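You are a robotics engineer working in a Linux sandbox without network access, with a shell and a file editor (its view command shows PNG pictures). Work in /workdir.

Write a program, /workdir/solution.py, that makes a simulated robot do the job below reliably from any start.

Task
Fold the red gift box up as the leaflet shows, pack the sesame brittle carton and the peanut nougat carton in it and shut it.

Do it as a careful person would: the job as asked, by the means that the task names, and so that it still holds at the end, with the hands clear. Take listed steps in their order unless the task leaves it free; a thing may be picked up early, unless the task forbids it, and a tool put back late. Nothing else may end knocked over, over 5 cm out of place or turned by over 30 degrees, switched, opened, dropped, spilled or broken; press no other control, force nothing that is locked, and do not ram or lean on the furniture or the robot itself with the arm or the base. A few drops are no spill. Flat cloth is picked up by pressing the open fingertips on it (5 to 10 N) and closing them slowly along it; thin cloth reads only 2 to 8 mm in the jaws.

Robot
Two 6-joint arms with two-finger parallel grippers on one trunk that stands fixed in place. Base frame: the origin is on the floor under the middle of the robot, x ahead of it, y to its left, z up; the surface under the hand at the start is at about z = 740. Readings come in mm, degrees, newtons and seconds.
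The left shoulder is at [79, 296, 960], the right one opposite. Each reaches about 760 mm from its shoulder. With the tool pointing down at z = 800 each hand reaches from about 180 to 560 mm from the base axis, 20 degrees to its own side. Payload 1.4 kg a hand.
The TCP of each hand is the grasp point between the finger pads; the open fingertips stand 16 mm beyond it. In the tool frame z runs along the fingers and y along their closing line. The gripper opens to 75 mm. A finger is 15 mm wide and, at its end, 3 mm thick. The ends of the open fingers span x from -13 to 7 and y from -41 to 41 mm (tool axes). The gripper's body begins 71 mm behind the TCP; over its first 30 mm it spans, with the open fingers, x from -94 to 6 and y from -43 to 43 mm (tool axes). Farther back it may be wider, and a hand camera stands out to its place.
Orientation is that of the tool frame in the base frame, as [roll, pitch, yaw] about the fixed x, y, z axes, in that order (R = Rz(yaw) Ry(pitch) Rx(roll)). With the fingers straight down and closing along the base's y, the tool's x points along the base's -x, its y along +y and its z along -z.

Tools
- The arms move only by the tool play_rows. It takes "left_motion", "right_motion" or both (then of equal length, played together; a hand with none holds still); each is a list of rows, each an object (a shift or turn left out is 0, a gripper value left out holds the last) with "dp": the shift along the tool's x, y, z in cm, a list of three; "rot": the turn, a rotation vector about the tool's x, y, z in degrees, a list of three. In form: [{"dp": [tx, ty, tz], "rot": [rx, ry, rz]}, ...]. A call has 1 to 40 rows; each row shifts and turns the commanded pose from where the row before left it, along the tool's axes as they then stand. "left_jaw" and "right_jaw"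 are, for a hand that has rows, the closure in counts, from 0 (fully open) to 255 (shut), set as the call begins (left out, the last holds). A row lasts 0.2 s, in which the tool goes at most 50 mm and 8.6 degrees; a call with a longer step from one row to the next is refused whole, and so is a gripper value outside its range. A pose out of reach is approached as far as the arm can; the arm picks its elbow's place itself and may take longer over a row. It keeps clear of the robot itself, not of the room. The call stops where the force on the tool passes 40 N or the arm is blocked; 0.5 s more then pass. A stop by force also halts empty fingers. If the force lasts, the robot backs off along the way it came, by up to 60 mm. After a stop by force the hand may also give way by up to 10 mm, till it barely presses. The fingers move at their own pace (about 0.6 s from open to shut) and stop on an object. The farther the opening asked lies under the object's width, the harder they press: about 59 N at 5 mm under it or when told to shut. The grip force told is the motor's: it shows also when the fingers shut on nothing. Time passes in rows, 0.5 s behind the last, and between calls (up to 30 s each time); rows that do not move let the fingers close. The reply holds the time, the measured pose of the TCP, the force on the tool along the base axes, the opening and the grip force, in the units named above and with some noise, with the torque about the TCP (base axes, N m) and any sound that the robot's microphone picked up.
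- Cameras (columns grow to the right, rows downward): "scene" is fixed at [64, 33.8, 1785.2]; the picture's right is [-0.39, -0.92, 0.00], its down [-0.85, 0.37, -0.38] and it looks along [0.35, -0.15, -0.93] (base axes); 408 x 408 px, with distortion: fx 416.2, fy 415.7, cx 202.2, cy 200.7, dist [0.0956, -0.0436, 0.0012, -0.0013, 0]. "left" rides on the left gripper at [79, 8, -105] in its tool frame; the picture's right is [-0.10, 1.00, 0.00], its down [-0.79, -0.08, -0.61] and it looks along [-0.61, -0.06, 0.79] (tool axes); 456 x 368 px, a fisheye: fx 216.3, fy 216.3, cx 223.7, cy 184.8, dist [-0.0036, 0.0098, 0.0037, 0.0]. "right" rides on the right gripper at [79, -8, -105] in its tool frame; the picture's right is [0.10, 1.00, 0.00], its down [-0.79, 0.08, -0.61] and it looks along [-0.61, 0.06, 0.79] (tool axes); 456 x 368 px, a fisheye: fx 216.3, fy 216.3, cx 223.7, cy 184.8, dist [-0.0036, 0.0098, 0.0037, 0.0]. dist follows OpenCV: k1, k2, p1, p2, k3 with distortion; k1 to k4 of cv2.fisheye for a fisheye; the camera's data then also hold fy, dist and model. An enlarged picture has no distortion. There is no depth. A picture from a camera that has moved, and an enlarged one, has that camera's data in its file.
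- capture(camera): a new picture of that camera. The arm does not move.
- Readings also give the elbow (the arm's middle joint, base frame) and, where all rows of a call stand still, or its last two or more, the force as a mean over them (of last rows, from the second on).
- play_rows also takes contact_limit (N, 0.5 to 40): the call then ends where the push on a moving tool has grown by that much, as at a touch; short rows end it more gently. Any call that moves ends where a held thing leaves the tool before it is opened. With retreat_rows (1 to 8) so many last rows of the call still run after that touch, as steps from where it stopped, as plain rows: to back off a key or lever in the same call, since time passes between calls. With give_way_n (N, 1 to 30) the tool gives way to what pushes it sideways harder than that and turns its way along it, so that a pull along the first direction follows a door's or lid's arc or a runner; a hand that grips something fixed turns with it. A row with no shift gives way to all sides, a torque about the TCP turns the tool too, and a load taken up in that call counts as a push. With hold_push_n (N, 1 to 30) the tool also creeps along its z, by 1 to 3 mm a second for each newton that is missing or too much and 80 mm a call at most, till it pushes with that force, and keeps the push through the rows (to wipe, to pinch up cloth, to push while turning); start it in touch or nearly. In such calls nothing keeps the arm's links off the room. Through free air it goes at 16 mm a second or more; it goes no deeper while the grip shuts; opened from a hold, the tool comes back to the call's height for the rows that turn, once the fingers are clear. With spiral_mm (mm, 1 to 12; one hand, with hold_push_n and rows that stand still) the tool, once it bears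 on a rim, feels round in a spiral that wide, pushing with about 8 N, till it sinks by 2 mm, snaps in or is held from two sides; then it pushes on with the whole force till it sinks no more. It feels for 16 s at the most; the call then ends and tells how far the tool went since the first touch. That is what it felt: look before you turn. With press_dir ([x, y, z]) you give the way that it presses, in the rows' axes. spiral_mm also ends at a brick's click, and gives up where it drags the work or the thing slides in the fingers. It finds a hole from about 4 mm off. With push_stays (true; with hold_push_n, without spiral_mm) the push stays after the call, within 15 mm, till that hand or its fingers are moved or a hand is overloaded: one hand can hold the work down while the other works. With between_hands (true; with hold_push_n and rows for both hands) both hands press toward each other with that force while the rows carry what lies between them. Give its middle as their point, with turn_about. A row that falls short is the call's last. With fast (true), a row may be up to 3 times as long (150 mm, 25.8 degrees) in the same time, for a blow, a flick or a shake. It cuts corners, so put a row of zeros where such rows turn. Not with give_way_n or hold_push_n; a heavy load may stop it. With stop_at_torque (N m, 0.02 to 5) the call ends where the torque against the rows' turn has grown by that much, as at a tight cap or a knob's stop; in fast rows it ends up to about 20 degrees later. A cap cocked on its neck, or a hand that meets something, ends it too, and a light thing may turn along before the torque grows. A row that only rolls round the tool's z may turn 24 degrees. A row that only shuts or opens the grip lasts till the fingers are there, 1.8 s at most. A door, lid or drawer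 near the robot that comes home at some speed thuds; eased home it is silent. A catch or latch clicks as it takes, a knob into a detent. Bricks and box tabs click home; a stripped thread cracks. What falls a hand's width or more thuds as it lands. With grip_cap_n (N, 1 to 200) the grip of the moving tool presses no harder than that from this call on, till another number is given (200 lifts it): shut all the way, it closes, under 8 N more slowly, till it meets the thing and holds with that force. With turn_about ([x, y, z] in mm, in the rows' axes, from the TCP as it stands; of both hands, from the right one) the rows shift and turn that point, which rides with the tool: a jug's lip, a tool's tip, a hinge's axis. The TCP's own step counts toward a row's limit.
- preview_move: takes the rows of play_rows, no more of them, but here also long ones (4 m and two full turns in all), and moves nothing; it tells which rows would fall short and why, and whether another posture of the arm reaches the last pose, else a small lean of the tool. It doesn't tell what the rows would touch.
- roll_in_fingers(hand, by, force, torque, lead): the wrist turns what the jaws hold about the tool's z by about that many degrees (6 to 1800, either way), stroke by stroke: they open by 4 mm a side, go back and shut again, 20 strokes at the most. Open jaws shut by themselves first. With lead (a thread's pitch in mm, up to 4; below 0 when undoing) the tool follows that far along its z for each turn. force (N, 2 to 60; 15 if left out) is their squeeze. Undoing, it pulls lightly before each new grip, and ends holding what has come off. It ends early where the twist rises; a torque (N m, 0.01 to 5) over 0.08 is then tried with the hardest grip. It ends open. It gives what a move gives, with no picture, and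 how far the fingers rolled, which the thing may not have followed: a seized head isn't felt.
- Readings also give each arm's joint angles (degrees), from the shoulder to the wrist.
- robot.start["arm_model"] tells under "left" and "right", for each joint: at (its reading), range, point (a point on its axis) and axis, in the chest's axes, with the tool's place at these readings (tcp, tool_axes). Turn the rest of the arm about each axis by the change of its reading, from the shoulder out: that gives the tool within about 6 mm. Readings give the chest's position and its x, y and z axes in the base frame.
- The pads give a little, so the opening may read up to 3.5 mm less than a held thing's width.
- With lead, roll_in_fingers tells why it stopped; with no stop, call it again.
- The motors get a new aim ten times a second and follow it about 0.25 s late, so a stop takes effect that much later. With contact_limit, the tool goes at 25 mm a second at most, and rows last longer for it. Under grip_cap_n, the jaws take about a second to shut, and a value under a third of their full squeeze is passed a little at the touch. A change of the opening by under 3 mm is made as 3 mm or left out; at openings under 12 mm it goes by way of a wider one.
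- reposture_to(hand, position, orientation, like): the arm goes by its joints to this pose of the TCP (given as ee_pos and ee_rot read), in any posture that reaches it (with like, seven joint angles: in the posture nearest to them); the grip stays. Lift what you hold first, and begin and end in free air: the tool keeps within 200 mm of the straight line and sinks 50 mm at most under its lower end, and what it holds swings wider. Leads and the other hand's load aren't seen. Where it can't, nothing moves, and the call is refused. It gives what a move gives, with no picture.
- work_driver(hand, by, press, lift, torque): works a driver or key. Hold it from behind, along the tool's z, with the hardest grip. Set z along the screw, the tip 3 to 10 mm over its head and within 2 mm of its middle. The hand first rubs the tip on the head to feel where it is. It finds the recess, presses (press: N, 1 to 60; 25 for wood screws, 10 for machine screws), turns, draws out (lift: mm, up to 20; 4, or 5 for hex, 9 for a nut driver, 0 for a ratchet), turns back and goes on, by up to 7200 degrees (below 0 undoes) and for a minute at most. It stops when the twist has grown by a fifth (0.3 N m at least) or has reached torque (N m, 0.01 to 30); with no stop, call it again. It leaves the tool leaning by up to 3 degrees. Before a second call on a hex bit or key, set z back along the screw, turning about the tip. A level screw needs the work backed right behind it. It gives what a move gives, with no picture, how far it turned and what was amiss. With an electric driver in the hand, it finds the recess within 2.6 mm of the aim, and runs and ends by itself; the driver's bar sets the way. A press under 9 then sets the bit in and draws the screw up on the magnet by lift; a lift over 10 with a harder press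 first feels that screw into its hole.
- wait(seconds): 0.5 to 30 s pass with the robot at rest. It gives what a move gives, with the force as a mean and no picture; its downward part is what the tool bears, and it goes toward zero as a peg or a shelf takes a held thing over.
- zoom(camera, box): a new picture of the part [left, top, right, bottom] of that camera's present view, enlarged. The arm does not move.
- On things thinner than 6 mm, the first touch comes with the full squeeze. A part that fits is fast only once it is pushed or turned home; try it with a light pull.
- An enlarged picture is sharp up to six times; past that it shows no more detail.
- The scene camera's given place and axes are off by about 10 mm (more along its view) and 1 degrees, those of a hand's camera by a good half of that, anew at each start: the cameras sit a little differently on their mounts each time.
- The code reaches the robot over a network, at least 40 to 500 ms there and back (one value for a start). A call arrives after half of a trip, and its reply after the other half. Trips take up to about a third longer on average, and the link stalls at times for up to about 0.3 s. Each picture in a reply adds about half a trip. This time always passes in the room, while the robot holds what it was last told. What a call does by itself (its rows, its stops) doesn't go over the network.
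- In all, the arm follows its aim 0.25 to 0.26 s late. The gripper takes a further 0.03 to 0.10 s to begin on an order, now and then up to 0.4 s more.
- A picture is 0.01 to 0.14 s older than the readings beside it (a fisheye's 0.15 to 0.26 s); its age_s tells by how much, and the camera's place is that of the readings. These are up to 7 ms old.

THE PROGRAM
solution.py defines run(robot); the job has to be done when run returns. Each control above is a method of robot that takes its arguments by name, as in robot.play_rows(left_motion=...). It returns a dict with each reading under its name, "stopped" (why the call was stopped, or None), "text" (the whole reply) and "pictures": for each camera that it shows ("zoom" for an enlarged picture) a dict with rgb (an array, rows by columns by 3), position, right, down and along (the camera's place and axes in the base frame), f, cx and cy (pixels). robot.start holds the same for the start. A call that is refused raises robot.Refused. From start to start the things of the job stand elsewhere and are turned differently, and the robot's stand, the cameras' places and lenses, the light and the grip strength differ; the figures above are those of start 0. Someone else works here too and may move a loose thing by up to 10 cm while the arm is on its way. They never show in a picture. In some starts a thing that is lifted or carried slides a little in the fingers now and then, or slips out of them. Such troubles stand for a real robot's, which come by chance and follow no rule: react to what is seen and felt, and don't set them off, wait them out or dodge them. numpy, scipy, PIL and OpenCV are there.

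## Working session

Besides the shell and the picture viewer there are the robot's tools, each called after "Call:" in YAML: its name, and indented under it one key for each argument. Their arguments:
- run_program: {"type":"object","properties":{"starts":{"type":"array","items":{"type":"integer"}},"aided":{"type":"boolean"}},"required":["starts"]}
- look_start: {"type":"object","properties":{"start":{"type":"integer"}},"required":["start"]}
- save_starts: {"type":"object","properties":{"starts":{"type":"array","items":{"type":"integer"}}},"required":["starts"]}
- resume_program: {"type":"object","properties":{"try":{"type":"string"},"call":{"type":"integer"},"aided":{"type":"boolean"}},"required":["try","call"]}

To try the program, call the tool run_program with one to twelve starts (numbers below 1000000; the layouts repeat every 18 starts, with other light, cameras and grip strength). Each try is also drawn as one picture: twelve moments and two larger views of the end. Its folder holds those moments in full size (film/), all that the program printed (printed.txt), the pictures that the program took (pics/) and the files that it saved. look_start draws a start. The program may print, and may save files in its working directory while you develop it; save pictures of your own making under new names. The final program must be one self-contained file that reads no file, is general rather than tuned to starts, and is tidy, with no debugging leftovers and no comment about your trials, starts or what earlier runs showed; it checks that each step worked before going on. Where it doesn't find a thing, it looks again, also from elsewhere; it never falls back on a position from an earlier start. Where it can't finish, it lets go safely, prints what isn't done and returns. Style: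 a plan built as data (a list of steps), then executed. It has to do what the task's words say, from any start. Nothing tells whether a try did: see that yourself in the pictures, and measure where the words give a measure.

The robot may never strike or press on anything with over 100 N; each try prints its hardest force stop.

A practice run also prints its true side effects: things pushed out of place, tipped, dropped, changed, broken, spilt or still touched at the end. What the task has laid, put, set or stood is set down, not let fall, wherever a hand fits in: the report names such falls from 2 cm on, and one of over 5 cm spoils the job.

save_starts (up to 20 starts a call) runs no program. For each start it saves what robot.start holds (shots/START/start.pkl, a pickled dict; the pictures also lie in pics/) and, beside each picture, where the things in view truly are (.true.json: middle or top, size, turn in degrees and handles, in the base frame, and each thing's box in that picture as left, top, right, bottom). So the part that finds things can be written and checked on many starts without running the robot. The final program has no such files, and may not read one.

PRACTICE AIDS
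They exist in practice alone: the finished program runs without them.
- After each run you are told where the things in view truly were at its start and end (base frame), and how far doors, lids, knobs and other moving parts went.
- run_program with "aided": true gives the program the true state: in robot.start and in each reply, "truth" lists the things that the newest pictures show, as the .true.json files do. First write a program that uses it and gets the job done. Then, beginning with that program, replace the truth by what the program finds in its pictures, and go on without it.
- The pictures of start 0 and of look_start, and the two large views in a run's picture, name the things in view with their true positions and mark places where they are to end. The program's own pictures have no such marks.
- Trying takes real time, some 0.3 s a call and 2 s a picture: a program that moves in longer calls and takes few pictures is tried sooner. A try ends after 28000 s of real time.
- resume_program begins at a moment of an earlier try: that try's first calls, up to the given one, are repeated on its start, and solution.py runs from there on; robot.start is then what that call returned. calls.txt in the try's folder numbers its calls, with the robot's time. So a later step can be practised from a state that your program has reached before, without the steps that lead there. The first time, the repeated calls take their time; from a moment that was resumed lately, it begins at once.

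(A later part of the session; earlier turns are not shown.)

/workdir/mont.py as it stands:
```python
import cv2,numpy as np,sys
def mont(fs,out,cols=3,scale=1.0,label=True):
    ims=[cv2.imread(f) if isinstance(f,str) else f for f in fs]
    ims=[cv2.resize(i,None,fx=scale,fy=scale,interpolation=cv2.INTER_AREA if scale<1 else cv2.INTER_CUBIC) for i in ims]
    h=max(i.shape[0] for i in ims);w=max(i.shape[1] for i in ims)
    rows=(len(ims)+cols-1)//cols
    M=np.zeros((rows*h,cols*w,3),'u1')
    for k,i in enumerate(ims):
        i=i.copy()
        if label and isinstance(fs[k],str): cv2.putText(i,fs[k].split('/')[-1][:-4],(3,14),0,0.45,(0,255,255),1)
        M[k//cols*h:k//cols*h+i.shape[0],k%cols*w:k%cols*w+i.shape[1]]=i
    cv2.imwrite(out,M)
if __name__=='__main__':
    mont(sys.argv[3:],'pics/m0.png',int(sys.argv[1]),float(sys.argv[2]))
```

View /workdir/pics/m0.png

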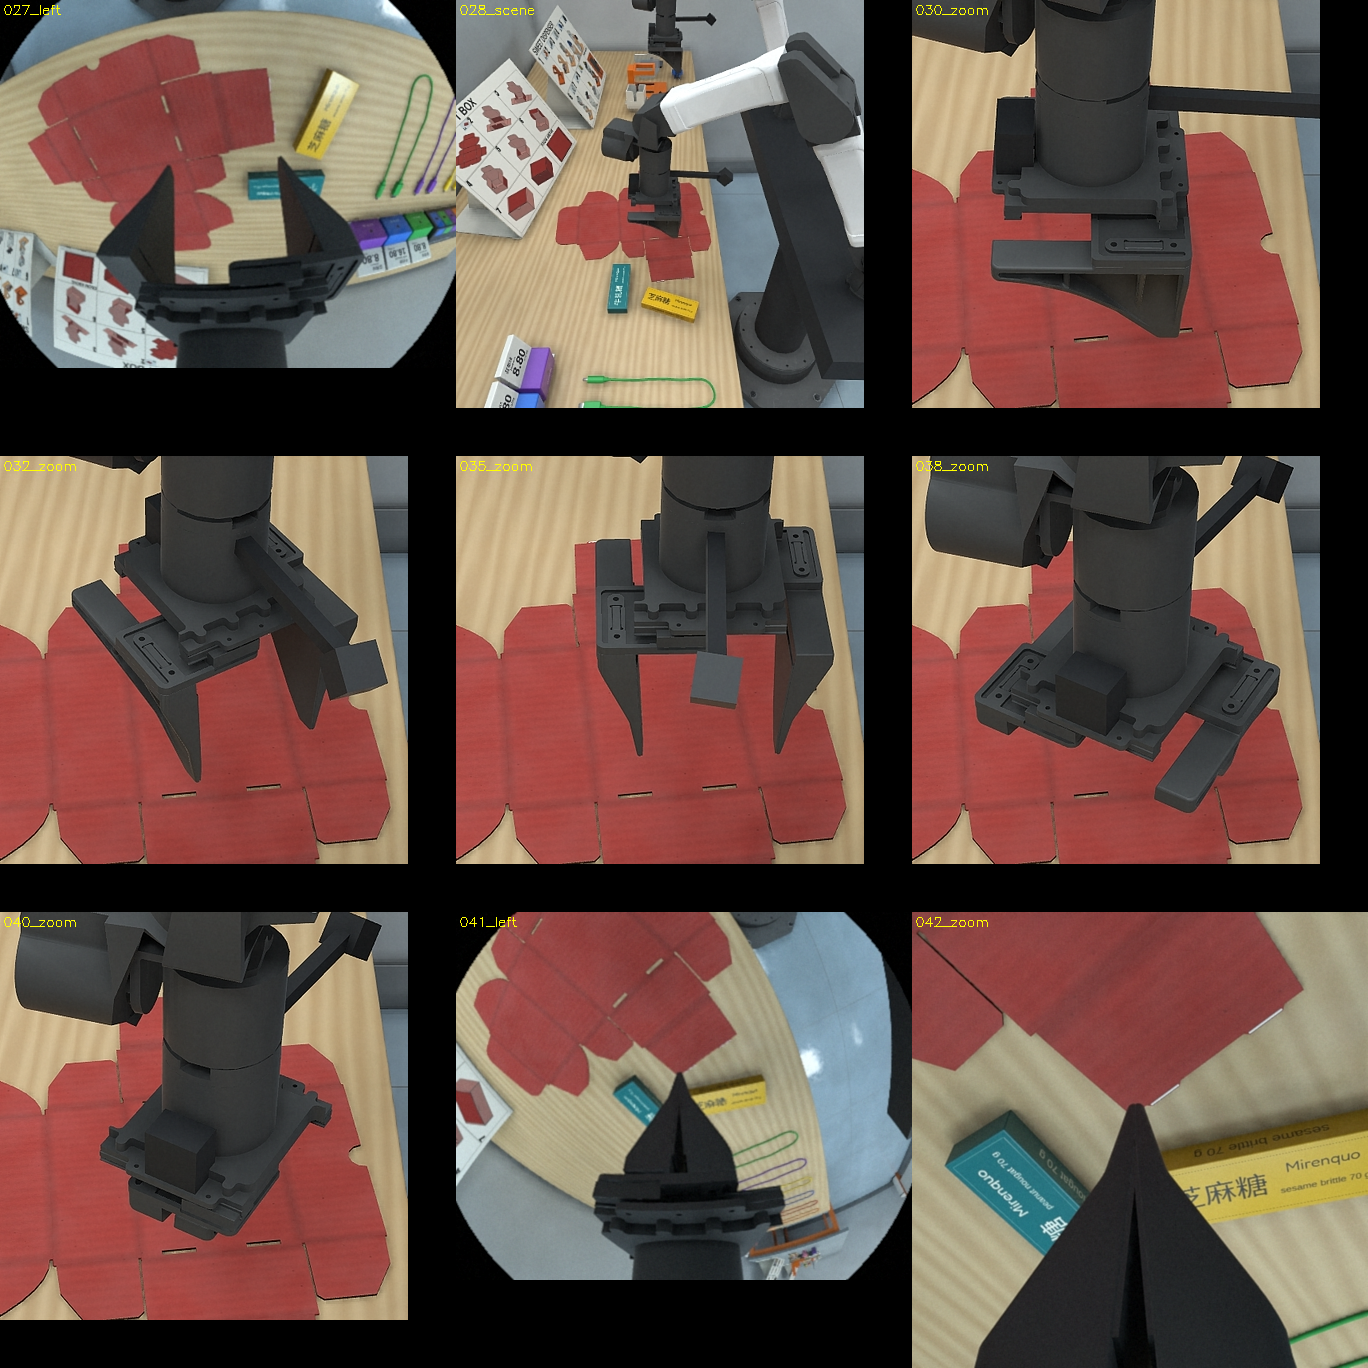

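```bash
cd /workdir; mkdir -p dev; cat > dev/lib0.py <<'E'
import numpy as np, pickle
from scipy.spatial.transform import Rotation as Rot
np.set_printoptions(precision=1,suppress=True,linewidth=200)
DOWN=Rot.from_euler('xyz',[180,0,180],degrees=True)
def Rz(a): return Rot.from_euler('z',a,degrees=True)
def Rx(a): return Rot.from_euler('x',a,degrees=True)
def Ry(a): return Rot.from_euler('y',a,degrees=True)
LOG=[]
class Rig:
    def __init__(s,robot):
        s.robot=robot;s.r=robot.start;s.cmd={h:s.meas(h) for h in('left','right')}
        s.truth={}
        s.note(s.r)
    def note(s,r):
        for t in r.get('truth',[]): s.truth[t['name'].replace('red gift box ','')]=t
        s.fresh=[t['name'].replace('red gift box ','') for t in r.get('truth',[])]
        if 'clock' in r: s.r=r
    def meas(s,h):
        return np.array(s.r[h+'_ee_pos'],float), Rot.from_euler('xyz',s.r[h+'_ee_rot'],degrees=True)
    def box(s):
        b=s.truth['red gift box'];c=np.array(b['centre'],float);c[2]=740
        return c,Rz(b['yaw'])
    def repo(s,h,p,R):
        r=s.robot.reposture_to(hand=h,position=list(map(float,p)),orientation=R.as_euler('xyz',degrees=True).tolist());s.note(r);s.cmd[h]=(np.array(p,float),R)
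        LOG.append(dict(kind='repo',r={k:v for k,v in r.items() if k not in('pictures','text')},cmd=dict(s.cmd)))
    def go(s,step=25,ang=7,hold=0,**kw):
        paths={h:kw.pop(h) for h in('left','right') if h in kw}
        rows={h:[] for h in paths}
        for k in range(max(len(v) for v in paths.values())):
            n=1
            for h,v in paths.items():
                p0,R0=s.cmd[h];p1,R1=v[min(k,len(v)-1)]
                n=max(n,int(np.ceil(np.linalg.norm(p1-p0)/step)),int(np.ceil(np.degrees((R0.inv()*R1).magnitude())/ang)))
            for h,v in paths.items():
                p0,R=s.cmd[h];p1,R1=v[min(k,len(v)-1)];rv=(R.inv()*R1).as_rotvec()
                for i in range(n):
                    rows[h].append(dict(dp=(R.inv().apply((p1-p0)/n)/10).tolist(),rot=np.degrees(rv/n).tolist()));R=R*Rot.from_rotvec(rv/n)
                s.cmd[h]=(np.array(p1,float),R1)
        for h in rows: rows[h]+=[{}]*hold
        N=len(next(iter(rows.values())))
        for i in range(0,N,40):
            r=s.robot.play_rows(**{h+'_motion':v[i:i+40] for h,v in rows.items()},**kw);s.note(r)
            if r['stopped']: print('STOPPED',r['stopped']);break
        extra=[l for l in r['text'].split('\n') if not l.startswith(('left_','right_','clock','chest','left joints','right joints'))]
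        if extra: print('   >>',extra)
        LOG.append(dict(kind='go',r={k:v for k,v in r.items() if k not in('pictures','text')},cmd=dict(s.cmd)))
        return r
    def snap(s,cam):
        r=s.robot.capture(camera=cam);s.note(r);return r['pictures'][cam]
    def zoom(s,P,w=70):
        c=s.robot.start['pictures']['scene'] if 'scene' in s.robot.start['pictures'] else s.scene
        d=P-c['position'];z=d@c['along'];u=d@c['right']/z*c['f']+c['cx'];v=d@c['down']/z*c['f']+c['cy'];w=w*c['f']/z
        r=s.robot.zoom(camera='scene',box=[int(max(0,u-w)),int(max(0,v-w)),int(min(407,u+w)),int(min(407,v+w))]);s.note(r)
    def angles(s):
        return {''.join(w[0] for w in n.split()):s.truth[n]['now'] for n in sorted(s.fresh) if 'now' in s.truth[n]}
    def show(s,h,tag=''):
        c,B=s.box0;p,R=s.meas(h);pc,Rc=s.cmd[h];b=s.truth['red gift box']
        print(tag,h[0],'tip',B.inv().apply(p+R.apply([0,0,16])-c),'cmd',B.inv().apply(pc+Rc.apply([0,0,16])-c),'F',B.inv().apply(s.r[h+'_force']),'op',s.r[h+'_opening'],'box',B.inv().apply(np.array(b['centre'])-c),b['yaw'],b['tilt'],{k:v for k,v in s.angles().items() if v})
    def tip(s,p,R,off=(0,0,16)):
        c,B=s.box0;R=B*R
        return c+B.apply(p)-R.apply(off),R
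E
cat > dev/e1.py <<'E'
def run(robot):
    g=Rig(robot);g.box0=g.box();c,B=g.box0
    # box frame: x to robot's right, y away. tool x toward camera.
    T=Rz(90)*DOWN   # tool x = -y box
    RR=Ry(20)*T; RL=Ry(-10)*T
    g.repo('right',*g.tip([0,0,120],RR)); g.show('right','repo')
    g.repo('left',*g.tip([-215,0,100],RL)); g.show('left','repo')
    g.go(left=[g.cmd['left']],right=[g.cmd['right']],left_jaw=255,right_jaw=255,hold=3)
    g.snap('left');g.snap('right')
    g.go(right=[g.tip([0,0,20],RR)],left=[g.tip([-208,0,25],RL)])
    for z in (10,5,0,-5,-10,-15):
        g.go(right=[g.tip([0,0,z],RR)],hold=2);g.show('right')
    for z in (10,5,0,-5,-10):
        g.go(left=[g.tip([-208,0,z],RL)],hold=2);g.show('left')
    g.snap('left');g.zoom(c+B.apply([-170,0,20]),80)
    for x in (-202,-196,-190,-185):
        g.go(left=[g.tip([x,0,-8],RL)],hold=2);g.show('left')
    g.snap('left');g.zoom(c+B.apply([-170,0,20]),80)
    for z in (0,5,10,15,20,30,40):
        g.go(left=[g.tip([-185+max(z,0)**2/150,0,z],RL)],hold=1);g.show('left')
    g.snap('left');g.zoom(c+B.apply([-170,0,20]),80)
    pickle.dump(LOG,open('log.pkl','wb'))
E
cat dev/lib0.py dev/e1.py > solution.py
```

```text
(no output)
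```

Call:
run_program:
  starts: [14]
  aided: true

```text
start 14: the program ran to its end; ended at 35 s after 34 calls; force stops 0; side effects: gift box is still touched; picture: runs/005_start14/film.png
truly, at the start (base frame, mm): red gift box middle [423.0, 9.0, 741.0], turned -83.0 degrees; sesame brittle carton middle [407.0, 272.0, 749.0], turned 161.0 degrees; red gift box inside top [427.0, 9.0, 742.0], turned -83.0 degrees; peanut nougat carton middle [515.0, 231.0, 749.0], turned -90.0 degrees; price ticket middle [436.0, -440.0, 768.0], turned -90.0 degrees; ticket rest middle [435.0, -440.0, 749.0], turned -90.0 degrees; catch cup middle [385.0, -549.0, 757.0], turned -82.0 degrees; wheel housing middle [515.0, -540.0, 783.0], turned -96.0 degrees; red gift box left inner wall middle [403.0, 177.0, 741.0], turned to 0.0 degrees (shut 90.0, open 0.0); red gift box left wall top middle [406.0, 147.0, 741.0], turned to 0.0 degrees (shut 90.0, open 0.0); red gift box left front ear middle [331.0, 98.0, 741.0], turned to -0.0 degrees (shut 90.0, open 0.0); red gift box left outer wall middle [410.0, 116.0, 741.0], turned to -0.0 degrees (shut 90.0, open 0.0); green lead middle [422.0, 440.0, 742.0]; dispenser stand middle [483.0, -680.0, 790.0], turned -90.0 degrees; red gift box left back ear middle [491.0, 117.0, 741.0], turned to 0.0 degrees (shut 90.0, open 0.0); red gift box front wall middle [342.0, -1.0, 741.0], turned to 0.0 degrees (shut 90.0, open 0.0)
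truly, at the end (base frame, mm): red gift box middle [423.0, 9.0, 741.0], turned -83.0 degrees; sesame brittle carton middle [407.0, 272.0, 749.0], turned 161.0 degrees; red gift box inside top [427.0, 9.0, 742.0], turned -83.0 degrees; peanut nougat carton middle [515.0, 231.0, 749.0], turned -90.0 degrees; red gift box left inner wall middle [403.0, 177.0, 741.0], turned to -0.0 degrees (shut 90.0, open 0.0); red gift box left wall top middle [406.0, 147.0, 741.0], turned to -0.0 degrees (shut 90.0, open 0.0); red gift box back wall middle [505.0, 19.0, 741.0], turned to 0.0 degrees (shut 90.0, open 0.0); red gift box front wall middle [342.0, -1.0, 741.0], turned to 0.0 degrees (shut 90.0, open 0.0); red gift box left outer wall middle [410.0, 116.0, 741.0], turned to 0.0 degrees (shut 90.0, open 0.0); red gift box right outer wall middle [436.0, -98.0, 741.0], turned to 0.0 degrees (shut 90.0, open 0.0); red gift box left front ear middle [331.0, 98.0, 741.0], turned to 0.0 degrees (shut 90.0, open 0.0); red gift box right back ear middle [516.0, -80.0, 741.0], turned to 0.0 degrees (shut 90.0, open 0.0); red gift box right front ear middle [355.0, -99.0, 741.0], turned to 0.0 degrees (shut 90.0, open 0.0); red gift box left back ear middle [492.0, 117.0, 741.0], turned to 0.0 degrees (shut 90.0, open 0.0); red gift box right wall top middle [440.0, -129.0, 741.0], turned to -0.0 degrees (shut 90.0, open 0.0); red gift box lid middle [586.0, 29.0, 741.0], turned to -0.0 degrees (shut 90.0, open 0.0)
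truly, parts that move: red gift box left inner wall turns from 90 (shut) to 0 (open) degrees: 0 at the start, 0 to 0 on the way, -0 at the end; red gift box left wall top turns from 90 (shut) to 0 (open) degrees: 0 at the start, 0 to 0 on the way, -0 at the end; red gift box left front ear turns from 90 (shut) to 0 (open) degrees: -0 at the start, -0 to -0 on the way, 0 at the end; red gift box left outer wall turns from 90 (shut) to 0 (open) degrees: -0 at the start, -0 to -0 on the way, 0 at the end; red gift box left back ear turns from 90 (shut) to 0 (open) degrees: 0 at the start, 0 to 0 on the way, 0 at the end; red gift box front wall turns from 90 (shut) to 0 (open) degrees: 0 at the start, 0 to 0 on the way, 0 at the end; red gift box back wall turns from 90 (shut) to 0 (open) degrees: -0 at the start, -0 to -0 on the way, 0 at the end; red gift box right outer wall turns from 90 (shut) to 0 (open) degrees: -0 at the start, -0 to -0 on the way, 0 at the end
repo r tip [ -1.6  -0.6 124.5] cmd [  0.   0. 120.] F [ 0.2  0.6 -0.5] op 75.1 box [0. 0. 1.] -83.0 0 {}
repo l tip [-216.5   -5.   101.3] cmd [-215.    0.  100.] F [-0.7 -3.8  1. ] op 75.1 box [0. 0. 1.] -83.0 0 {}
 r tip [-0.6  0.6 16.3] cmd [ 0.  0. 10.] F [ 0.4 -1.1  1.8] op 0.0 box [0. 0. 1.] -83.0 0 {}
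 r tip [-1.2  1.6 12.9] cmd [0. 0. 5.] F [ 0.2 -0.9  0.1] op 0.0 box [0. 0. 1.] -83.0 0 {}
 r tip [-0.8  1.8  7.4] cmd [0. 0. 0.] F [-0.6  0.1  1.2] op 0.0 box [0. 0. 1.] -83.0 0 {}
 r tip [-0.4  1.4  3.2] cmd [ 0.  0. -5.] F [-0.7 -0.2  1.6] op 0.0 box [0. 0. 1.] -83.0 0 {}
 r tip [-0.4  1.4  2.8] cmd [  0.   0. -10.] F [ 0.3 -0.7  2.7] op 0.0 box [0. 0. 1.] -83.0 0 {}
 r tip [-0.6  1.4  2.5] cmd [  0.   0. -15.] F [ 0.9 -1.3  5.1] op 0.0 box [0. 0. 1.] -83.0 0 {}
 l tip [-211.2    2.3   16. ] cmd [-208.   -0.   10.] F [0.9 0.3 0.4] op 0.0 box [0. 0. 1.] -83.0 0 {}
 l tip [-211.     3.2   10.6] cmd [-208.   -0.    5.] F [0.2 0.4 0.4] op 0.0 box [0. 0. 1.] -83.0 0 {}
 l tip [-210.8    2.9    6. ] cmd [-208.   -0.    0.] F [-0.7 -0.2  1.4] op 0.0 box [0. 0. 1.] -83.0 0 {}
 l tip [-210.8    3.1    0.3] cmd [-208.   -0.   -5.] F [-0.5 -1.   1.2] op 0.0 box [0. 0. 1.] -83.0 0 {}
 l tip [-210.5    3.3   -0.1] cmd [-208.   -0.  -10.] F [-1.4 -1.9  4.9] op 0.0 box [0. 0. 1.] -83.0 0 {}
 l tip [-210.1    3.1   -0.1] cmd [-202.   -0.   -8.] F [-3.4 -1.6  4.6] op 0.0 box [0. 0. 1.] -83.0 0 {}
 l tip [-209.8    2.9   -0.2] cmd [-196.   -0.   -8.] F [-4.5 -2.4  4.8] op 0.0 box [0. 0. 1.] -83.0 0 {}
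 l tip [-207.2    3.2   -0.3] cmd [-190.   -0.   -8.] F [-4.9 -2.5  4.8] op 0.0 box [0. 0. 1.] -83.0 0 {}
 l tip [-199.2    2.3   -0.3] cmd [-185.   -0.   -8.] F [-3.9 -2.7  4. ] op 0.0 box [0. 0. 1.] -83.0 0 {}
 l tip [-199.2    2.3    0. ] cmd [-185.   -0.    0.] F [-3.1 -1.5  0.6] op 0.0 box [0. 0. 1.] -83.0 0 {}
 l tip [-199.2   -0.6    0.7] cmd [-184.8    0.     5. ] F [-1.9 -1.4 -0.6] op 0.0 box [0. 0. 1.] -83.0 0 {}
 l tip [-193.6   -4.1    3. ] cmd [-184.3    0.    10. ] F [-1.2 -0.2 -1. ] op 0.0 box [0. 0. 1.] -83.0 0 {}
 l tip [-192.    -2.9    6.5] cmd [-183.5   -0.    15. ] F [-0.5  2.8 -2.8] op 0.0 box [0. 0. 1.] -83.0 0 {}
 l tip [-189.4   -2.6   11.8] cmd [-182.3   -0.    20. ] F [ 1.1  0.8 -1.6] op 0.0 box [0. 0. 1.] -83.0 0 {}
 l tip [-185.6   -4.1   22.1] cmd [-179.   -0.   30.] F [-0.5  0.9 -1.9] op 0.0 box [0. 0. 1.] -83.0 0 {}
 l tip [-180.7   -3.    31. ] cmd [-174.3    0.    40. ] F [-0.6  1.  -1.1] op 0.0 box [0. 0. 1.] -83.0 0 {}
```

```bash
cd /workdir; python3 mont.py 3 1 $(ls runs/005_start14/pics/*.png | tail -n +6)
```

```text
(no output)
```

View /workdir/pics/m0.png

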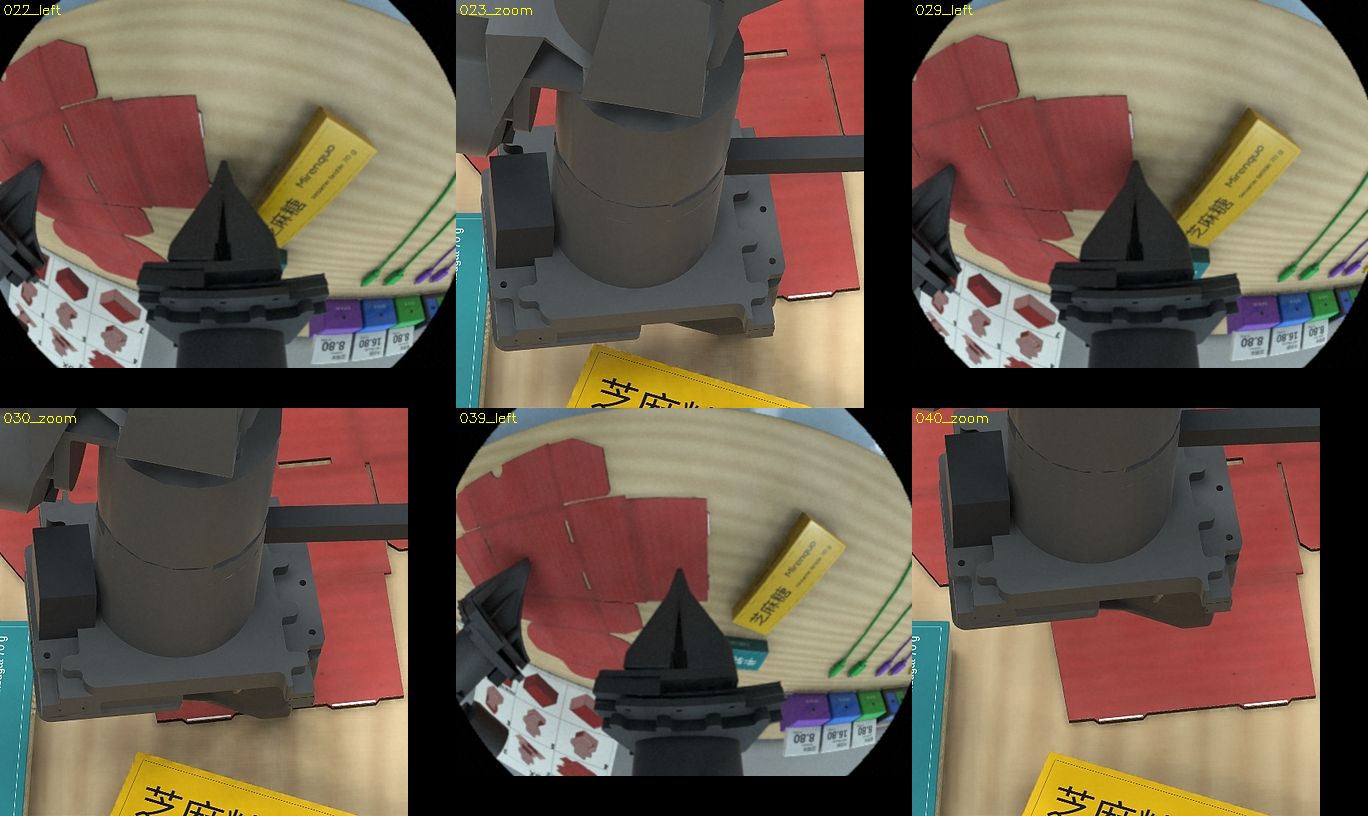

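```bash
cd /workdir; cat > dev/e2.py <<'E'
def run(robot):
    g=Rig(robot);g.box0=g.box();c,B=g.box0
    T=Rz(90)*DOWN   # tool x = -y box
    RR=Ry(20)*T
    g.repo('right',*g.tip([0,0,120],RR))
    g.repo('left',*g.tip([-215,0,100],T))
    g.go(left=[g.cmd['left']],right=[g.cmd['right']],left_jaw=255,right_jaw=255,hold=3)
    g.go(right=[g.tip([0,0,20],RR),g.tip([0,0,-35],RR)],step=15);g.show('right')
    for name,RL,jaw,off in [('shut0',T,255,(0,0,16)),('shut+12',Ry(12)*T,255,(0,0,16)),('open inner',Ry(-6)*T,128,(0,18.7,16)),('xedge',Rz(-90)*Ry(0)*T,255,(-5,0,16)),('xedge tilt',Ry(15)*Rz(-90)*T,255,(-5,0,16))]:
        print(name)
        y=10
        g.go(left=[g.tip([-208,y,70],RL,off)],left_jaw=jaw)
        g.go(left=[g.tip([-208,y,20],RL,off),g.tip([-208,y,-14],RL,off)],step=12,hold=1);g.show('left')
        for x in (-185,-172):
            g.go(left=[g.tip([x,y,-12],RL,off)],hold=1,step=8);g.show('left')
        g.snap('left')
        r=robot.zoom(camera='left',box=[175,110,295,230])
        for z in (0,6,12,20,35):
            g.go(left=[g.tip([-172+max(z,0)**2/150,y,z],RL,off)],step=4);g.show('left')
        r=robot.zoom(camera='left',box=[175,110,295,230])
        g.go(left=[g.tip([-208,y,50],RL,off)]);g.show('left')
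    pickle.dump(LOG,open('log.pkl','wb'))
E
cat dev/lib0.py dev/e2.py > solution.py
```

```text
(no output)
```

Call:
run_program:
  starts: [14]
  aided: true

```text
start 14: the program ran to its end; ended at 82 s after 69 calls; force stops 1, the hardest at 40 N; side effects: gift box is still touched; picture: runs/006_start14/film.png
truly, at the start (base frame, mm): red gift box middle [423.0, 9.0, 741.0], turned -83.0 degrees; sesame brittle carton middle [407.0, 272.0, 749.0], turned 161.0 degrees; red gift box inside top [427.0, 9.0, 742.0], turned -83.0 degrees; peanut nougat carton middle [515.0, 231.0, 749.0], turned -90.0 degrees; price ticket middle [436.0, -440.0, 768.0], turned -90.0 degrees; ticket rest middle [435.0, -440.0, 749.0], turned -90.0 degrees; catch cup middle [385.0, -549.0, 757.0], turned -82.0 degrees; wheel housing middle [515.0, -540.0, 783.0], turned -96.0 degrees; red gift box left inner wall middle [403.0, 177.0, 741.0], turned to 0.0 degrees (shut 90.0, open 0.0); red gift box left wall top middle [406.0, 147.0, 741.0], turned to 0.0 degrees (shut 90.0, open 0.0); red gift box left front ear middle [331.0, 98.0, 741.0], turned to -0.0 degrees (shut 90.0, open 0.0); red gift box left outer wall middle [410.0, 116.0, 741.0], turned to -0.0 degrees (shut 90.0, open 0.0); green lead middle [422.0, 440.0, 742.0]; dispenser stand middle [483.0, -680.0, 790.0], turned -90.0 degrees; red gift box left back ear middle [491.0, 117.0, 741.0], turned to 0.0 degrees (shut 90.0, open 0.0); red gift box front wall middle [342.0, -1.0, 741.0], turned to 0.0 degrees (shut 90.0, open 0.0)
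truly, at the end (base frame, mm): red gift box middle [425.0, 5.0, 741.0], turned -83.0 degrees; sesame brittle carton middle [407.0, 272.0, 749.0], turned 161.0 degrees; red gift box inside top [429.0, 5.0, 742.0], turned -83.0 degrees; peanut nougat carton middle [515.0, 231.0, 749.0], turned -90.0 degrees; red gift box left inner wall middle [404.0, 173.0, 741.0], turned to 0.4 degrees (shut 90.0, open 0.0); red gift box front wall middle [344.0, -6.0, 741.0], turned to 0.1 degrees (shut 90.0, open 0.0); red gift box back wall middle [507.0, 15.0, 741.0], turned to -0.0 degrees (shut 90.0, open 0.0); red gift box left wall top middle [408.0, 142.0, 741.0], turned to -0.5 degrees (shut 90.0, open 0.0); red gift box left outer wall middle [412.0, 111.0, 741.0], turned to 0.1 degrees (shut 90.0, open 0.0); red gift box right outer wall middle [439.0, -102.0, 741.0], turned to 0.0 degrees (shut 90.0, open 0.0); red gift box left front ear middle [333.0, 93.0, 741.0], turned to -0.0 degrees (shut 90.0, open 0.0); red gift box left back ear middle [493.0, 113.0, 741.0], turned to 0.0 degrees (shut 90.0, open 0.0); red gift box right front ear middle [357.0, -104.0, 741.0], turned to -0.0 degrees (shut 90.0, open 0.0); red gift box right back ear middle [518.0, -84.0, 741.0], turned to 0.0 degrees (shut 90.0, open 0.0); red gift box right wall top middle [443.0, -133.0, 741.0], turned to 0.0 degrees (shut 90.0, open 0.0); red gift box lid middle [588.0, 25.0, 741.0], turned to 0.0 degrees (shut 90.0, open 0.0)
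truly, parts that move: red gift box left inner wall turns from 90 (shut) to 0 (open) degrees: 0 at the start, 0 to 15 on the way, 0.4 at the end; red gift box left wall top turns from 90 (shut) to 0 (open) degrees: 0 at the start, -0.5 to 14.7 on the way, -0.5 at the end; red gift box left front ear turns from 90 (shut) to 0 (open) degrees: -0 at the start, -0 to -0 on the way, -0 at the end; red gift box left outer wall turns from 90 (shut) to 0 (open) degrees: -0 at the start, -0 to 0.2 on the way, 0.1 at the end; red gift box left back ear turns from 90 (shut) to 0 (open) degrees: 0 at the start, 0 to 0 on the way, 0 at the end; red gift box front wall turns from 90 (shut) to 0 (open) degrees: 0 at the start, 0 to 0.1 on the way, 0.1 at the end; red gift box back wall turns from 90 (shut) to 0 (open) degrees: -0 at the start, -0 to -0 on the way, -0 at the end; red gift box right outer wall turns from 90 (shut) to 0 (open) degrees: -0 at the start, -0 to -0 on the way, 0 at the end
': 0.1, 'liw': 0.6, 'lwt': -0.4}
   >> ['stops so far: 1, the hardest at 40 N']
 l tip [-175.2    8.6   25.4] cmd [-174.3   10.    20. ] F [-0.4 -0.5 -0.5] op 0.0 box [5.2 1.4 1. ] -83.0 0 {'fw': 0.1, 'liw': 0.6, 'lwt': -0.4}
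   >> ['stops so far: 1, the hardest at 40 N']
 l tip [-169.     7.5   39.5] cmd [-168.8   10.    35. ] F [ 0.3  0.8 -1. ] op 0.0 box [5.2 1.4 1. ] -83.0 0 {'fw': 0.1, 'liw': 0.6, 'lwt': -0.4}
   >> ['stops so far: 1, the hardest at 40 N']
 l tip [-207.4   12.8   60.1] cmd [-213.   10.   50.] F [ 1.6  3.1 -0.9] op 0.0 box [5.2 1.4 1. ] -83.0 0 {'fw': 0.1, 'liw': 0.6, 'lwt': -0.4}
xedge tilt
   >> ['stops so far: 1, the hardest at 40 N']
   >> ['stops so far: 1, the hardest at 40 N']
 l tip [-207.9   15.2    7.3] cmd [-212.8   10.   -12.7] F [-0.8  0.1  1.7] op 0.0 box [4.2 1.5 1. ] -83.0 0 {'fw': 0.1, 'liw': 0.6, 'lwt': -0.4}
   >> ['stops so far: 1, the hardest at 40 N']
 l tip [-187.5   15.7    5.7] cmd [-189.8   10.   -10.7] F [-1.9 -2.3  0.8] op 0.0 box [4.2 1.5 1. ] -83.0 0 {'fw': 0.1, 'liw': 0.4, 'low': 0.1, 'lwt': -0.5}
   >> ['stops so far: 1, the hardest at 40 N']
 l tip [-175.5   14.7    7. ] cmd [-176.8   10.   -10.7] F [-1.3 -2.5  1.4] op 0.0 box [4.2 1.5 1. ] -83.0 0 {'fw': 0.1, 'liw': 0.4, 'low': 0.1, 'lwt': -0.5}
   >> ['stops so far: 1, the hardest at 40 N']
 l tip [-178.4   11.2   10.2] cmd [-176.8   10.     1.3] F [-1.8 -2.2  0.4] op 0.0 box [4.2 1.5 1. ] -83.0 0 {'fw': 0.1, 'liw': 0.4, 'low': 0.1, 'lwt': -0.5}
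   >> ['stops so far: 1, the hardest at 40 N']
 l tip [-179.5    8.7   12. ] cmd [-176.6   10.     7.3] F [-0.2  0.7 -1. ] op 0.0 box [4.2 1.5 1. ] -83.0 0 {'fw': 0.1, 'liw': 0.4, 'low': 0.1, 'lwt': -0.5}
   >> ['stops so far: 1, the hardest at 40 N']
 l tip [-178.6    9.8   17.8] cmd [-175.9   10.    13.3] F [ 0.2  0.9 -1.6] op 0.0 box [4.2 1.5 1. ] -83.0 0 {'fw': 0.1, 'liw': 0.4, 'low': 0.1, 'lwt': -0.5}
   >> ['stops so far: 1, the hardest at 40 N']
 l tip [-176.8    9.8   26.6] cmd [-174.2   10.    21.3] F [-0.1 -0.8 -0.7] op 0.0 box [4.2 1.5 1. ] -83.0 0 {'fw': 0.1, 'liw': 0.4, 'low': 0.1, 'lwt': -0.5}
   >> ['stops so far: 1, the hardest at 40 N']
 l tip [-171.8    9.4   41.3] cmd [-168.7   10.    36.3] F [-0.5  0.9 -1.4] op 0.0 box [4.2 1.5 1. ] -83.0 0 {'fw': 0.1, 'liw': 0.4, 'low': 0.1, 'lwt': -0.5}
   >> ['stops so far: 1, the hardest at 40 N']
 l tip [-208.5    9.9   59.4] cmd [-212.8   10.    51.3] F [ 3.1  3.2 -1.2] op 0.0 box [4.2 1.5 1. ] -83.0 0 {'fw': 0.1, 'liw': 0.4, 'low': 0.1, 'lwt': -0.5}
```

```bash
cd /workdir; sed -i "s/'left joints','right joints'))/'left joints','right joints','stops so far'))/" dev/lib0.py; grep -v "stops so far" runs/006_start14/printed.txt | cut -c1-200 | head -42; python3 mont.py 4 0.8 $(ls runs/006_start14/pics/*zoom.png)
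```

```text
 r tip [-4.2  3.2  1.1] cmd [  0.   0. -35.] F [ 4.  -5.8 11.5] op 0.0 box [0. 0. 1.] -83.0 0 {}
shut0
 l tip [-207.8   14.4   -0.5] cmd [-208.   10.  -14.] F [-1.2 -0.6  8.9] op 0.0 box [0. 0. 1.] -83.0 0 {}
 l tip [-206.1   13.8   -0.4] cmd [-185.   10.  -12.] F [-6.  -2.6  5.7] op 0.0 box [0. 0. 1.] -83.0 0 {}
 l tip [-201.5   13.3   -0. ] cmd [-172.   10.  -12.] F [-7.  -1.9  6.3] op 0.0 box [0. 0. 1.] -83.0 0 {}
 l tip [-199.4    9.5    1.2] cmd [-172.   10.    0.] F [-5.7 -1.3  0.9] op 0.0 box [0. 0. 1.] -83.0 0 {'fw': 0.1}
 l tip [-199.3    9.2    1.6] cmd [-171.8   10.     6. ] F [-6.1 -0.9 -0.5] op 0.0 box [0. 0. 1.] -83.0 0 {'fw': 0.1, 'liw': 0.2, 'lwt': 0.2}
 l tip [-199.4    9.2    3.2] cmd [-171.   10.   12.] F [-4.7  1.1 -0.4] op 0.0 box [0. 0. 1.] -83.0 0 {'fw': 0.1, 'liw': 0.8, 'lwt': 0.8}
 l tip [-179.8    3.5   11.4] cmd [-169.3   10.    20. ] F [-0.5 -0.  -1.6] op 0.0 box [0. 0. 1.] -83.0 0 {'fw': 0.1, 'liw': 0.8, 'lwt': 0.7}
 l tip [-170.8    7.7   25.4] cmd [-163.8   10.    35. ] F [-0.4  0.5 -1.1] op 0.0 box [0. 0. 1.] -83.0 0 {'fw': 0.1, 'liw': 0.8, 'lwt': 0.7}
 l tip [-208.3   11.9   44.8] cmd [-208.   10.   50.] F [ 1.3  3.3 -0.7] op 0.0 box [0. 0. 1.] -83.0 0 {'fw': 0.1, 'liw': 0.8, 'lwt': 0.7}
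shut+12
 l tip [-205.9   13.7    0.5] cmd [-208.   10.  -14.] F [-1.1  0.2  7.6] op 0.0 box [0. 0. 1.] -83.0 0 {'fw': 0.1, 'liw': 0.7, 'lwt': 0.7}
 l tip [-203.1   12.8    0.9] cmd [-185.   10.  -12.] F [-5.  -2.2  4. ] op 0.0 box [0. 0. 1.] -83.0 0 {'fw': 0.1, 'liw': 0.7, 'lwt': 0.7}
 l tip [-202.3   12.8    1.2] cmd [-172.   10.  -12.] F [-7.1 -1.2  3.4] op 0.0 box [0. 0. 1.] -83.0 0 {'fw': 0.1, 'liw': 0.7, 'lwt': 0.6}
 l tip [-202.6   13.     3.9] cmd [-172.   10.    0.] F [-6.2  1.5 -0.1] op 0.0 box [0. 0. 1.] -83.0 0 {'fw': 0.1, 'liw': 1.6, 'lwt': 1.6}
 l tip [-202.4   12.5    5. ] cmd [-171.8   10.     6. ] F [-7.1  0.6  0. ] op 0.0 box [0. 0. 1.] -83.0 0 {'fw': 0.1, 'liw': 2.1, 'lwt': 1.9}
 l tip [-202.1   12.4    7.8] cmd [-171.   10.   12.] F [-6.1  1.7 -1.2] op 0.0 box [0. 0. 1.] -83.0 0 {'fw': 0.1, 'liw': 3.3, 'lwt': 3.1}
 l tip [-201.    12.4   15.4] cmd [-169.3   10.    20. ] F [-5.5  0.3 -0.8] op 0.0 box [0. 0. 1.] -83.0 0 {'fw': 0.1, 'liw': 6.9, 'lwt': 6.6}
 l tip [-194.6   12.5   31. ] cmd [-163.8   10.    35. ] F [-5.1  0.9 -0.1] op 0.0 box [0. 0. 1.] -83.0 0 {'fw': 0.1, 'liw': 15.0, 'lwt': 14.7}
 l tip [-211.4    9.    45.6] cmd [-208.   10.   50.] F [ 1.8  3.5 -1.7] op 0.0 box [0. 0. 1.] -83.0 0 {'fw': 0.1, 'liw': 0.6, 'low': 0.2, 'lwt': -0.4}
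open inner
STOPPED stopped in row 9 (left hand): the force on the tool passed its limit at 40 N (the readings are from after the stop); the commanded pose is now the measured one
 l tip [-187.3   13.2    2. ] cmd [-189.4   10.   -12. ] F [-0.1 -0.9  0.9] op 37.1 box [0.1 1.  1. ] -83.0 0 {'fw': 0.1, 'liw': 0.6, 'low': 0.2, 'lwt': -0.4}
 l tip [-166.2   15.4    6.4] cmd [-166.4   10.   -10. ] F [-0.7 -2.5  0.7] op 37.1 box [5.2 1.4 1. ] -83.0 0 {'fw': 0.1, 'liw': 0.6, 'lwt': -0.4}
 l tip [-154.    14.9    6.2] cmd [-153.4   10.   -10. ] F [-1.4 -1.7  1.2] op 37.1 box [5.2 1.4 1. ] -83.0 0 {'fw': 0.1, 'liw': 0.6, 'lwt': -0.4}
 l tip [-155.2   10.1    8.7] cmd [-153.4   10.     2. ] F [-1.7 -1.3 -1.5] op 37.1 box [5.2 1.4 1. ] -83.0 0 {'fw': 0.1, 'liw': 0.6, 'lwt': -0.4}
 l tip [-155.7    7.6   11.6] cmd [-153.2   10.     8. ] F [-0.6  1.3 -1.8] op 37.1 box [5.2 1.4 1. ] -83.0 0 {'fw': 0.1, 'liw': 0.6, 'lwt': -0.4}
 l tip [-154.5    7.7   17.9] cmd [-152.4   10.    14. ] F [ 0.   0.9 -0.3] op 37.1 box [5.2 1.4 1. ] -83.0 0 {'fw': 0.1, 'liw': 0.6, 'lwt': -0.4}
 l tip [-152.7    8.2   26. ] cmd [-150.7   10.    22. ] F [-1.5  0.6 -1.2] op 37.1 box [5.2 1.4 1. ] -83.0 0 {'fw': 0.1, 'liw': 0.6, 'lwt': -0.4}
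 l tip [-146.5    8.6   41. ] cmd [-145.2   10.    37. ] F [-0.9  0.7 -1.3] op 37.1 box [5.2 1.4 1. ] -83.0 0 {'fw': 0.1, 'liw': 0.6, 'lwt': -0.4}
 l tip [-185.5   13.2   59.8] cmd [-189.4   10.    52. ] F [ 2.1  3.6 -0.9] op 37.1 box [5.2 1.4 1. ] -83.0 0 {'fw': 0.1, 'liw': 0.6, 'lwt': -0.4}
xedge
 l tip [-208.7   15.     5.4] cmd [-213.   10.  -14.] F [0.3 0.5 0.4] op 0.0 box [5.2 1.4 1. ] -83.0 0 {'fw': 0.1, 'liw': 0.6, 'lwt': -0.4}
 l tip [-187.3   13.6    4. ] cmd [-190.   10.  -12.] F [-2.1 -1.6  0.4] op 0.0 box [5.2 1.4 1. ] -83.0 0 {'fw': 0.1, 'liw': 0.6, 'lwt': -0.4}
 l tip [-174.7   13.5    3.5] cmd [-177.   10.  -12.] F [-1.3 -2.2  0.6] op 0.0 box [5.2 1.4 1. ] -83.0 0 {'fw': 0.1, 'liw': 0.6, 'lwt': -0.4}
 l tip [-177.7    7.8    6.2] cmd [-177.   10.    0.] F [-0.5 -0.3 -1.4] op 0.0 box [5.2 1.4 1. ] -83.0 0 {'fw': 0.1, 'liw': 0.6, 'lwt': -0.4}
 l tip [-177.9    7.6   11.3] cmd [-176.8   10.     6. ] F [-0.7  0.9 -1.7] op 0.0 box [5.2 1.4 1. ] -83.0 0 {'fw': 0.1, 'liw': 0.6, 'lwt': -0.4}
 l tip [-177.1    7.1   16. ] cmd [-176.   10.   12.] F [-1.   0.8 -1.8] op 0.0 box [5.2 1.4 1. ] -83.0 0 {'fw': 0.1, 'liw': 0.6, 'lwt': -0.4}
 l tip [-175.2    8.6   25.4] cmd [-174.3   10.    20. ] F [-0.4 -0.5 -0.5] op 0.0 box [5.2 1.4 1. ] -83.0 0 {'fw': 0.1, 'liw': 0.6, 'lwt': -0.4}
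 l tip [-169.     7.5   39.5] cmd [-168.8   10.    35. ] F [ 0.3  0.8 -1. ] op 0.0 box [5.2 1.4 1. ] -83.0 0 {'fw': 0.1, 'liw': 0.6, 'lwt': -0.4}
 l tip [-207.4   12.8   60.1] cmd [-213.   10.   50.] F [ 1.6  3.1 -0.9] op 0.0 box [5.2 1.4 1. ] -83.0 0 {'fw': 0.1, 'liw': 0.6, 'lwt': -0.4}
```

View /workdir/pics/m0.png

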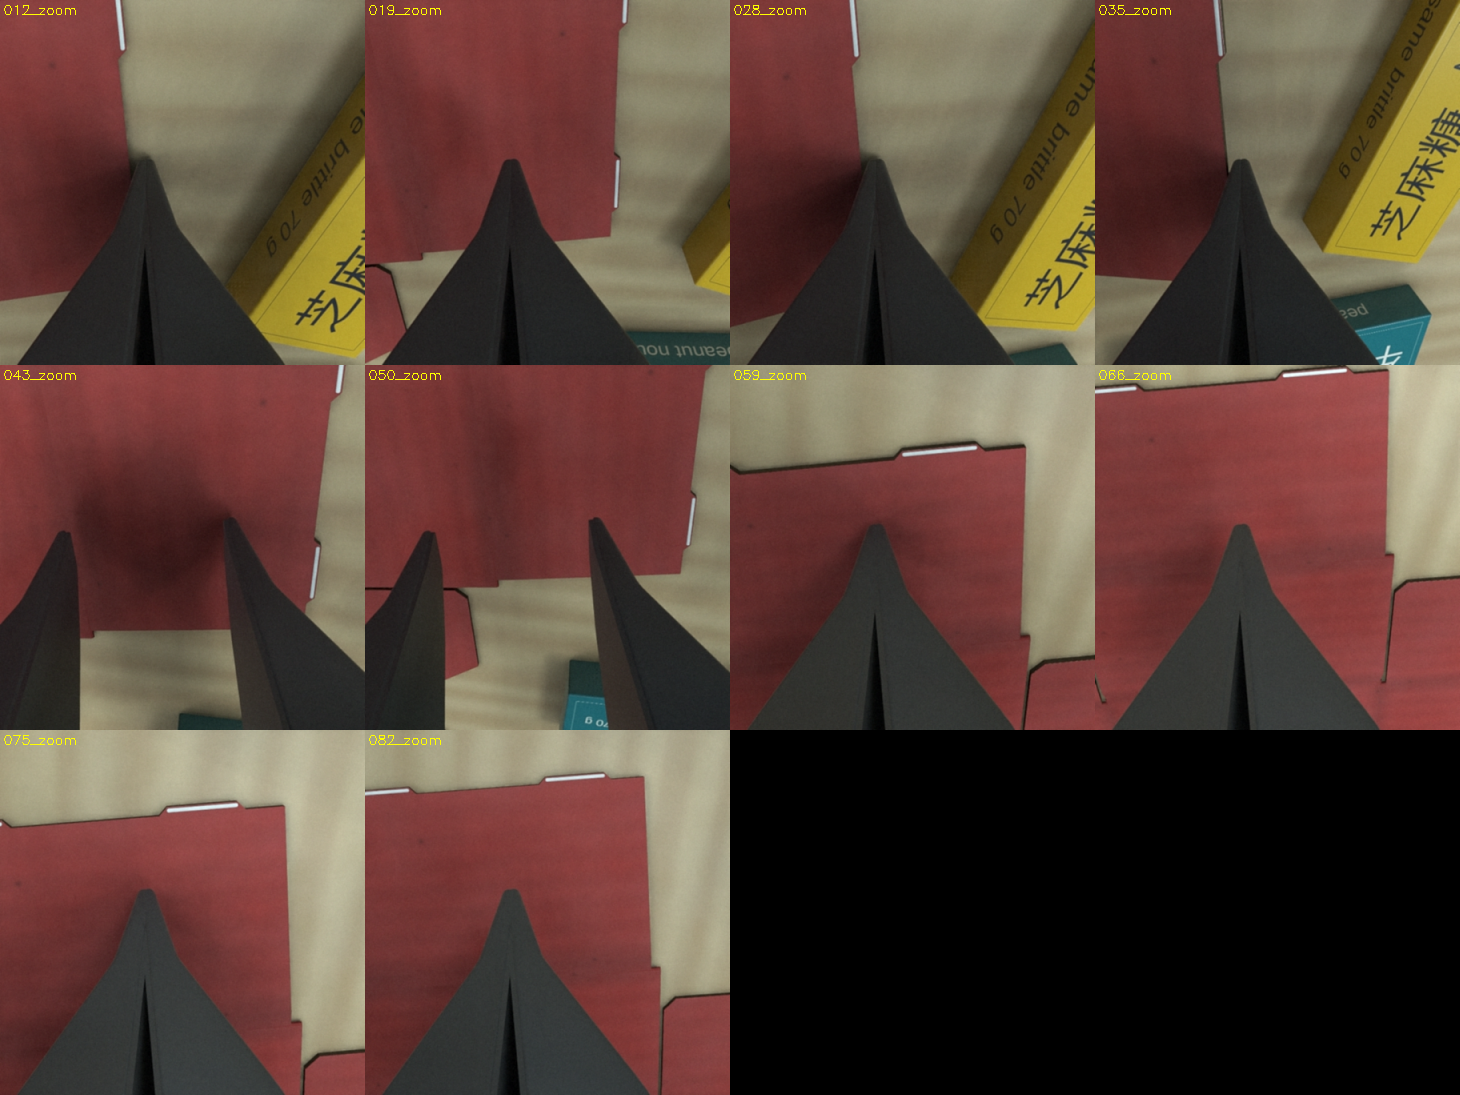

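View /workdir/runs/006_start14/film.png

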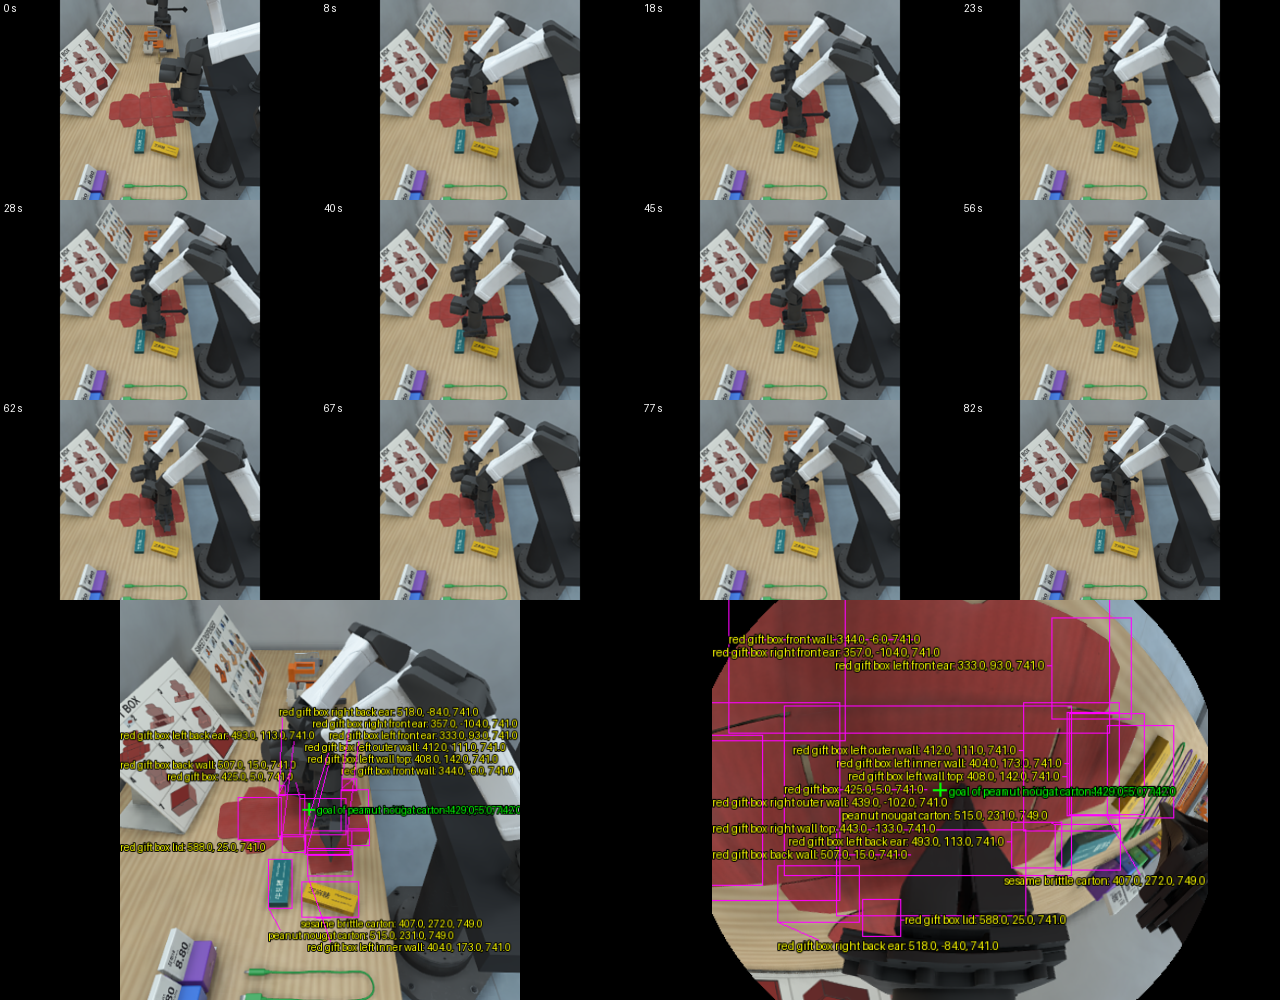

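```bash
cd /workdir; sed -n 28,36p runs/006_start14/calls.txt; ls runs/006_start14 runs/006_start14/film
```

```text
28 34.8 s play_rows
29 34.9 s zoom
30 36.1 s play_rows
31 37.4 s play_rows
32 39.8 s play_rows
33 41.3 s play_rows
34 42.5 s play_rows
35 42.7 s capture
36 42.9 s zoom
runs/006_start14:
calls.txt
film
film.png
log.pkl
pics
printed.txt
solution.py

runs/006_start14/film:
00_0s.png
01_8s.png
02_18s.png
03_23s.png
04_28s.png
05_40s.png
06_45s.png
07_56s.png
08_62s.png
09_67s.png
10_77s.png
11_82s.png
```

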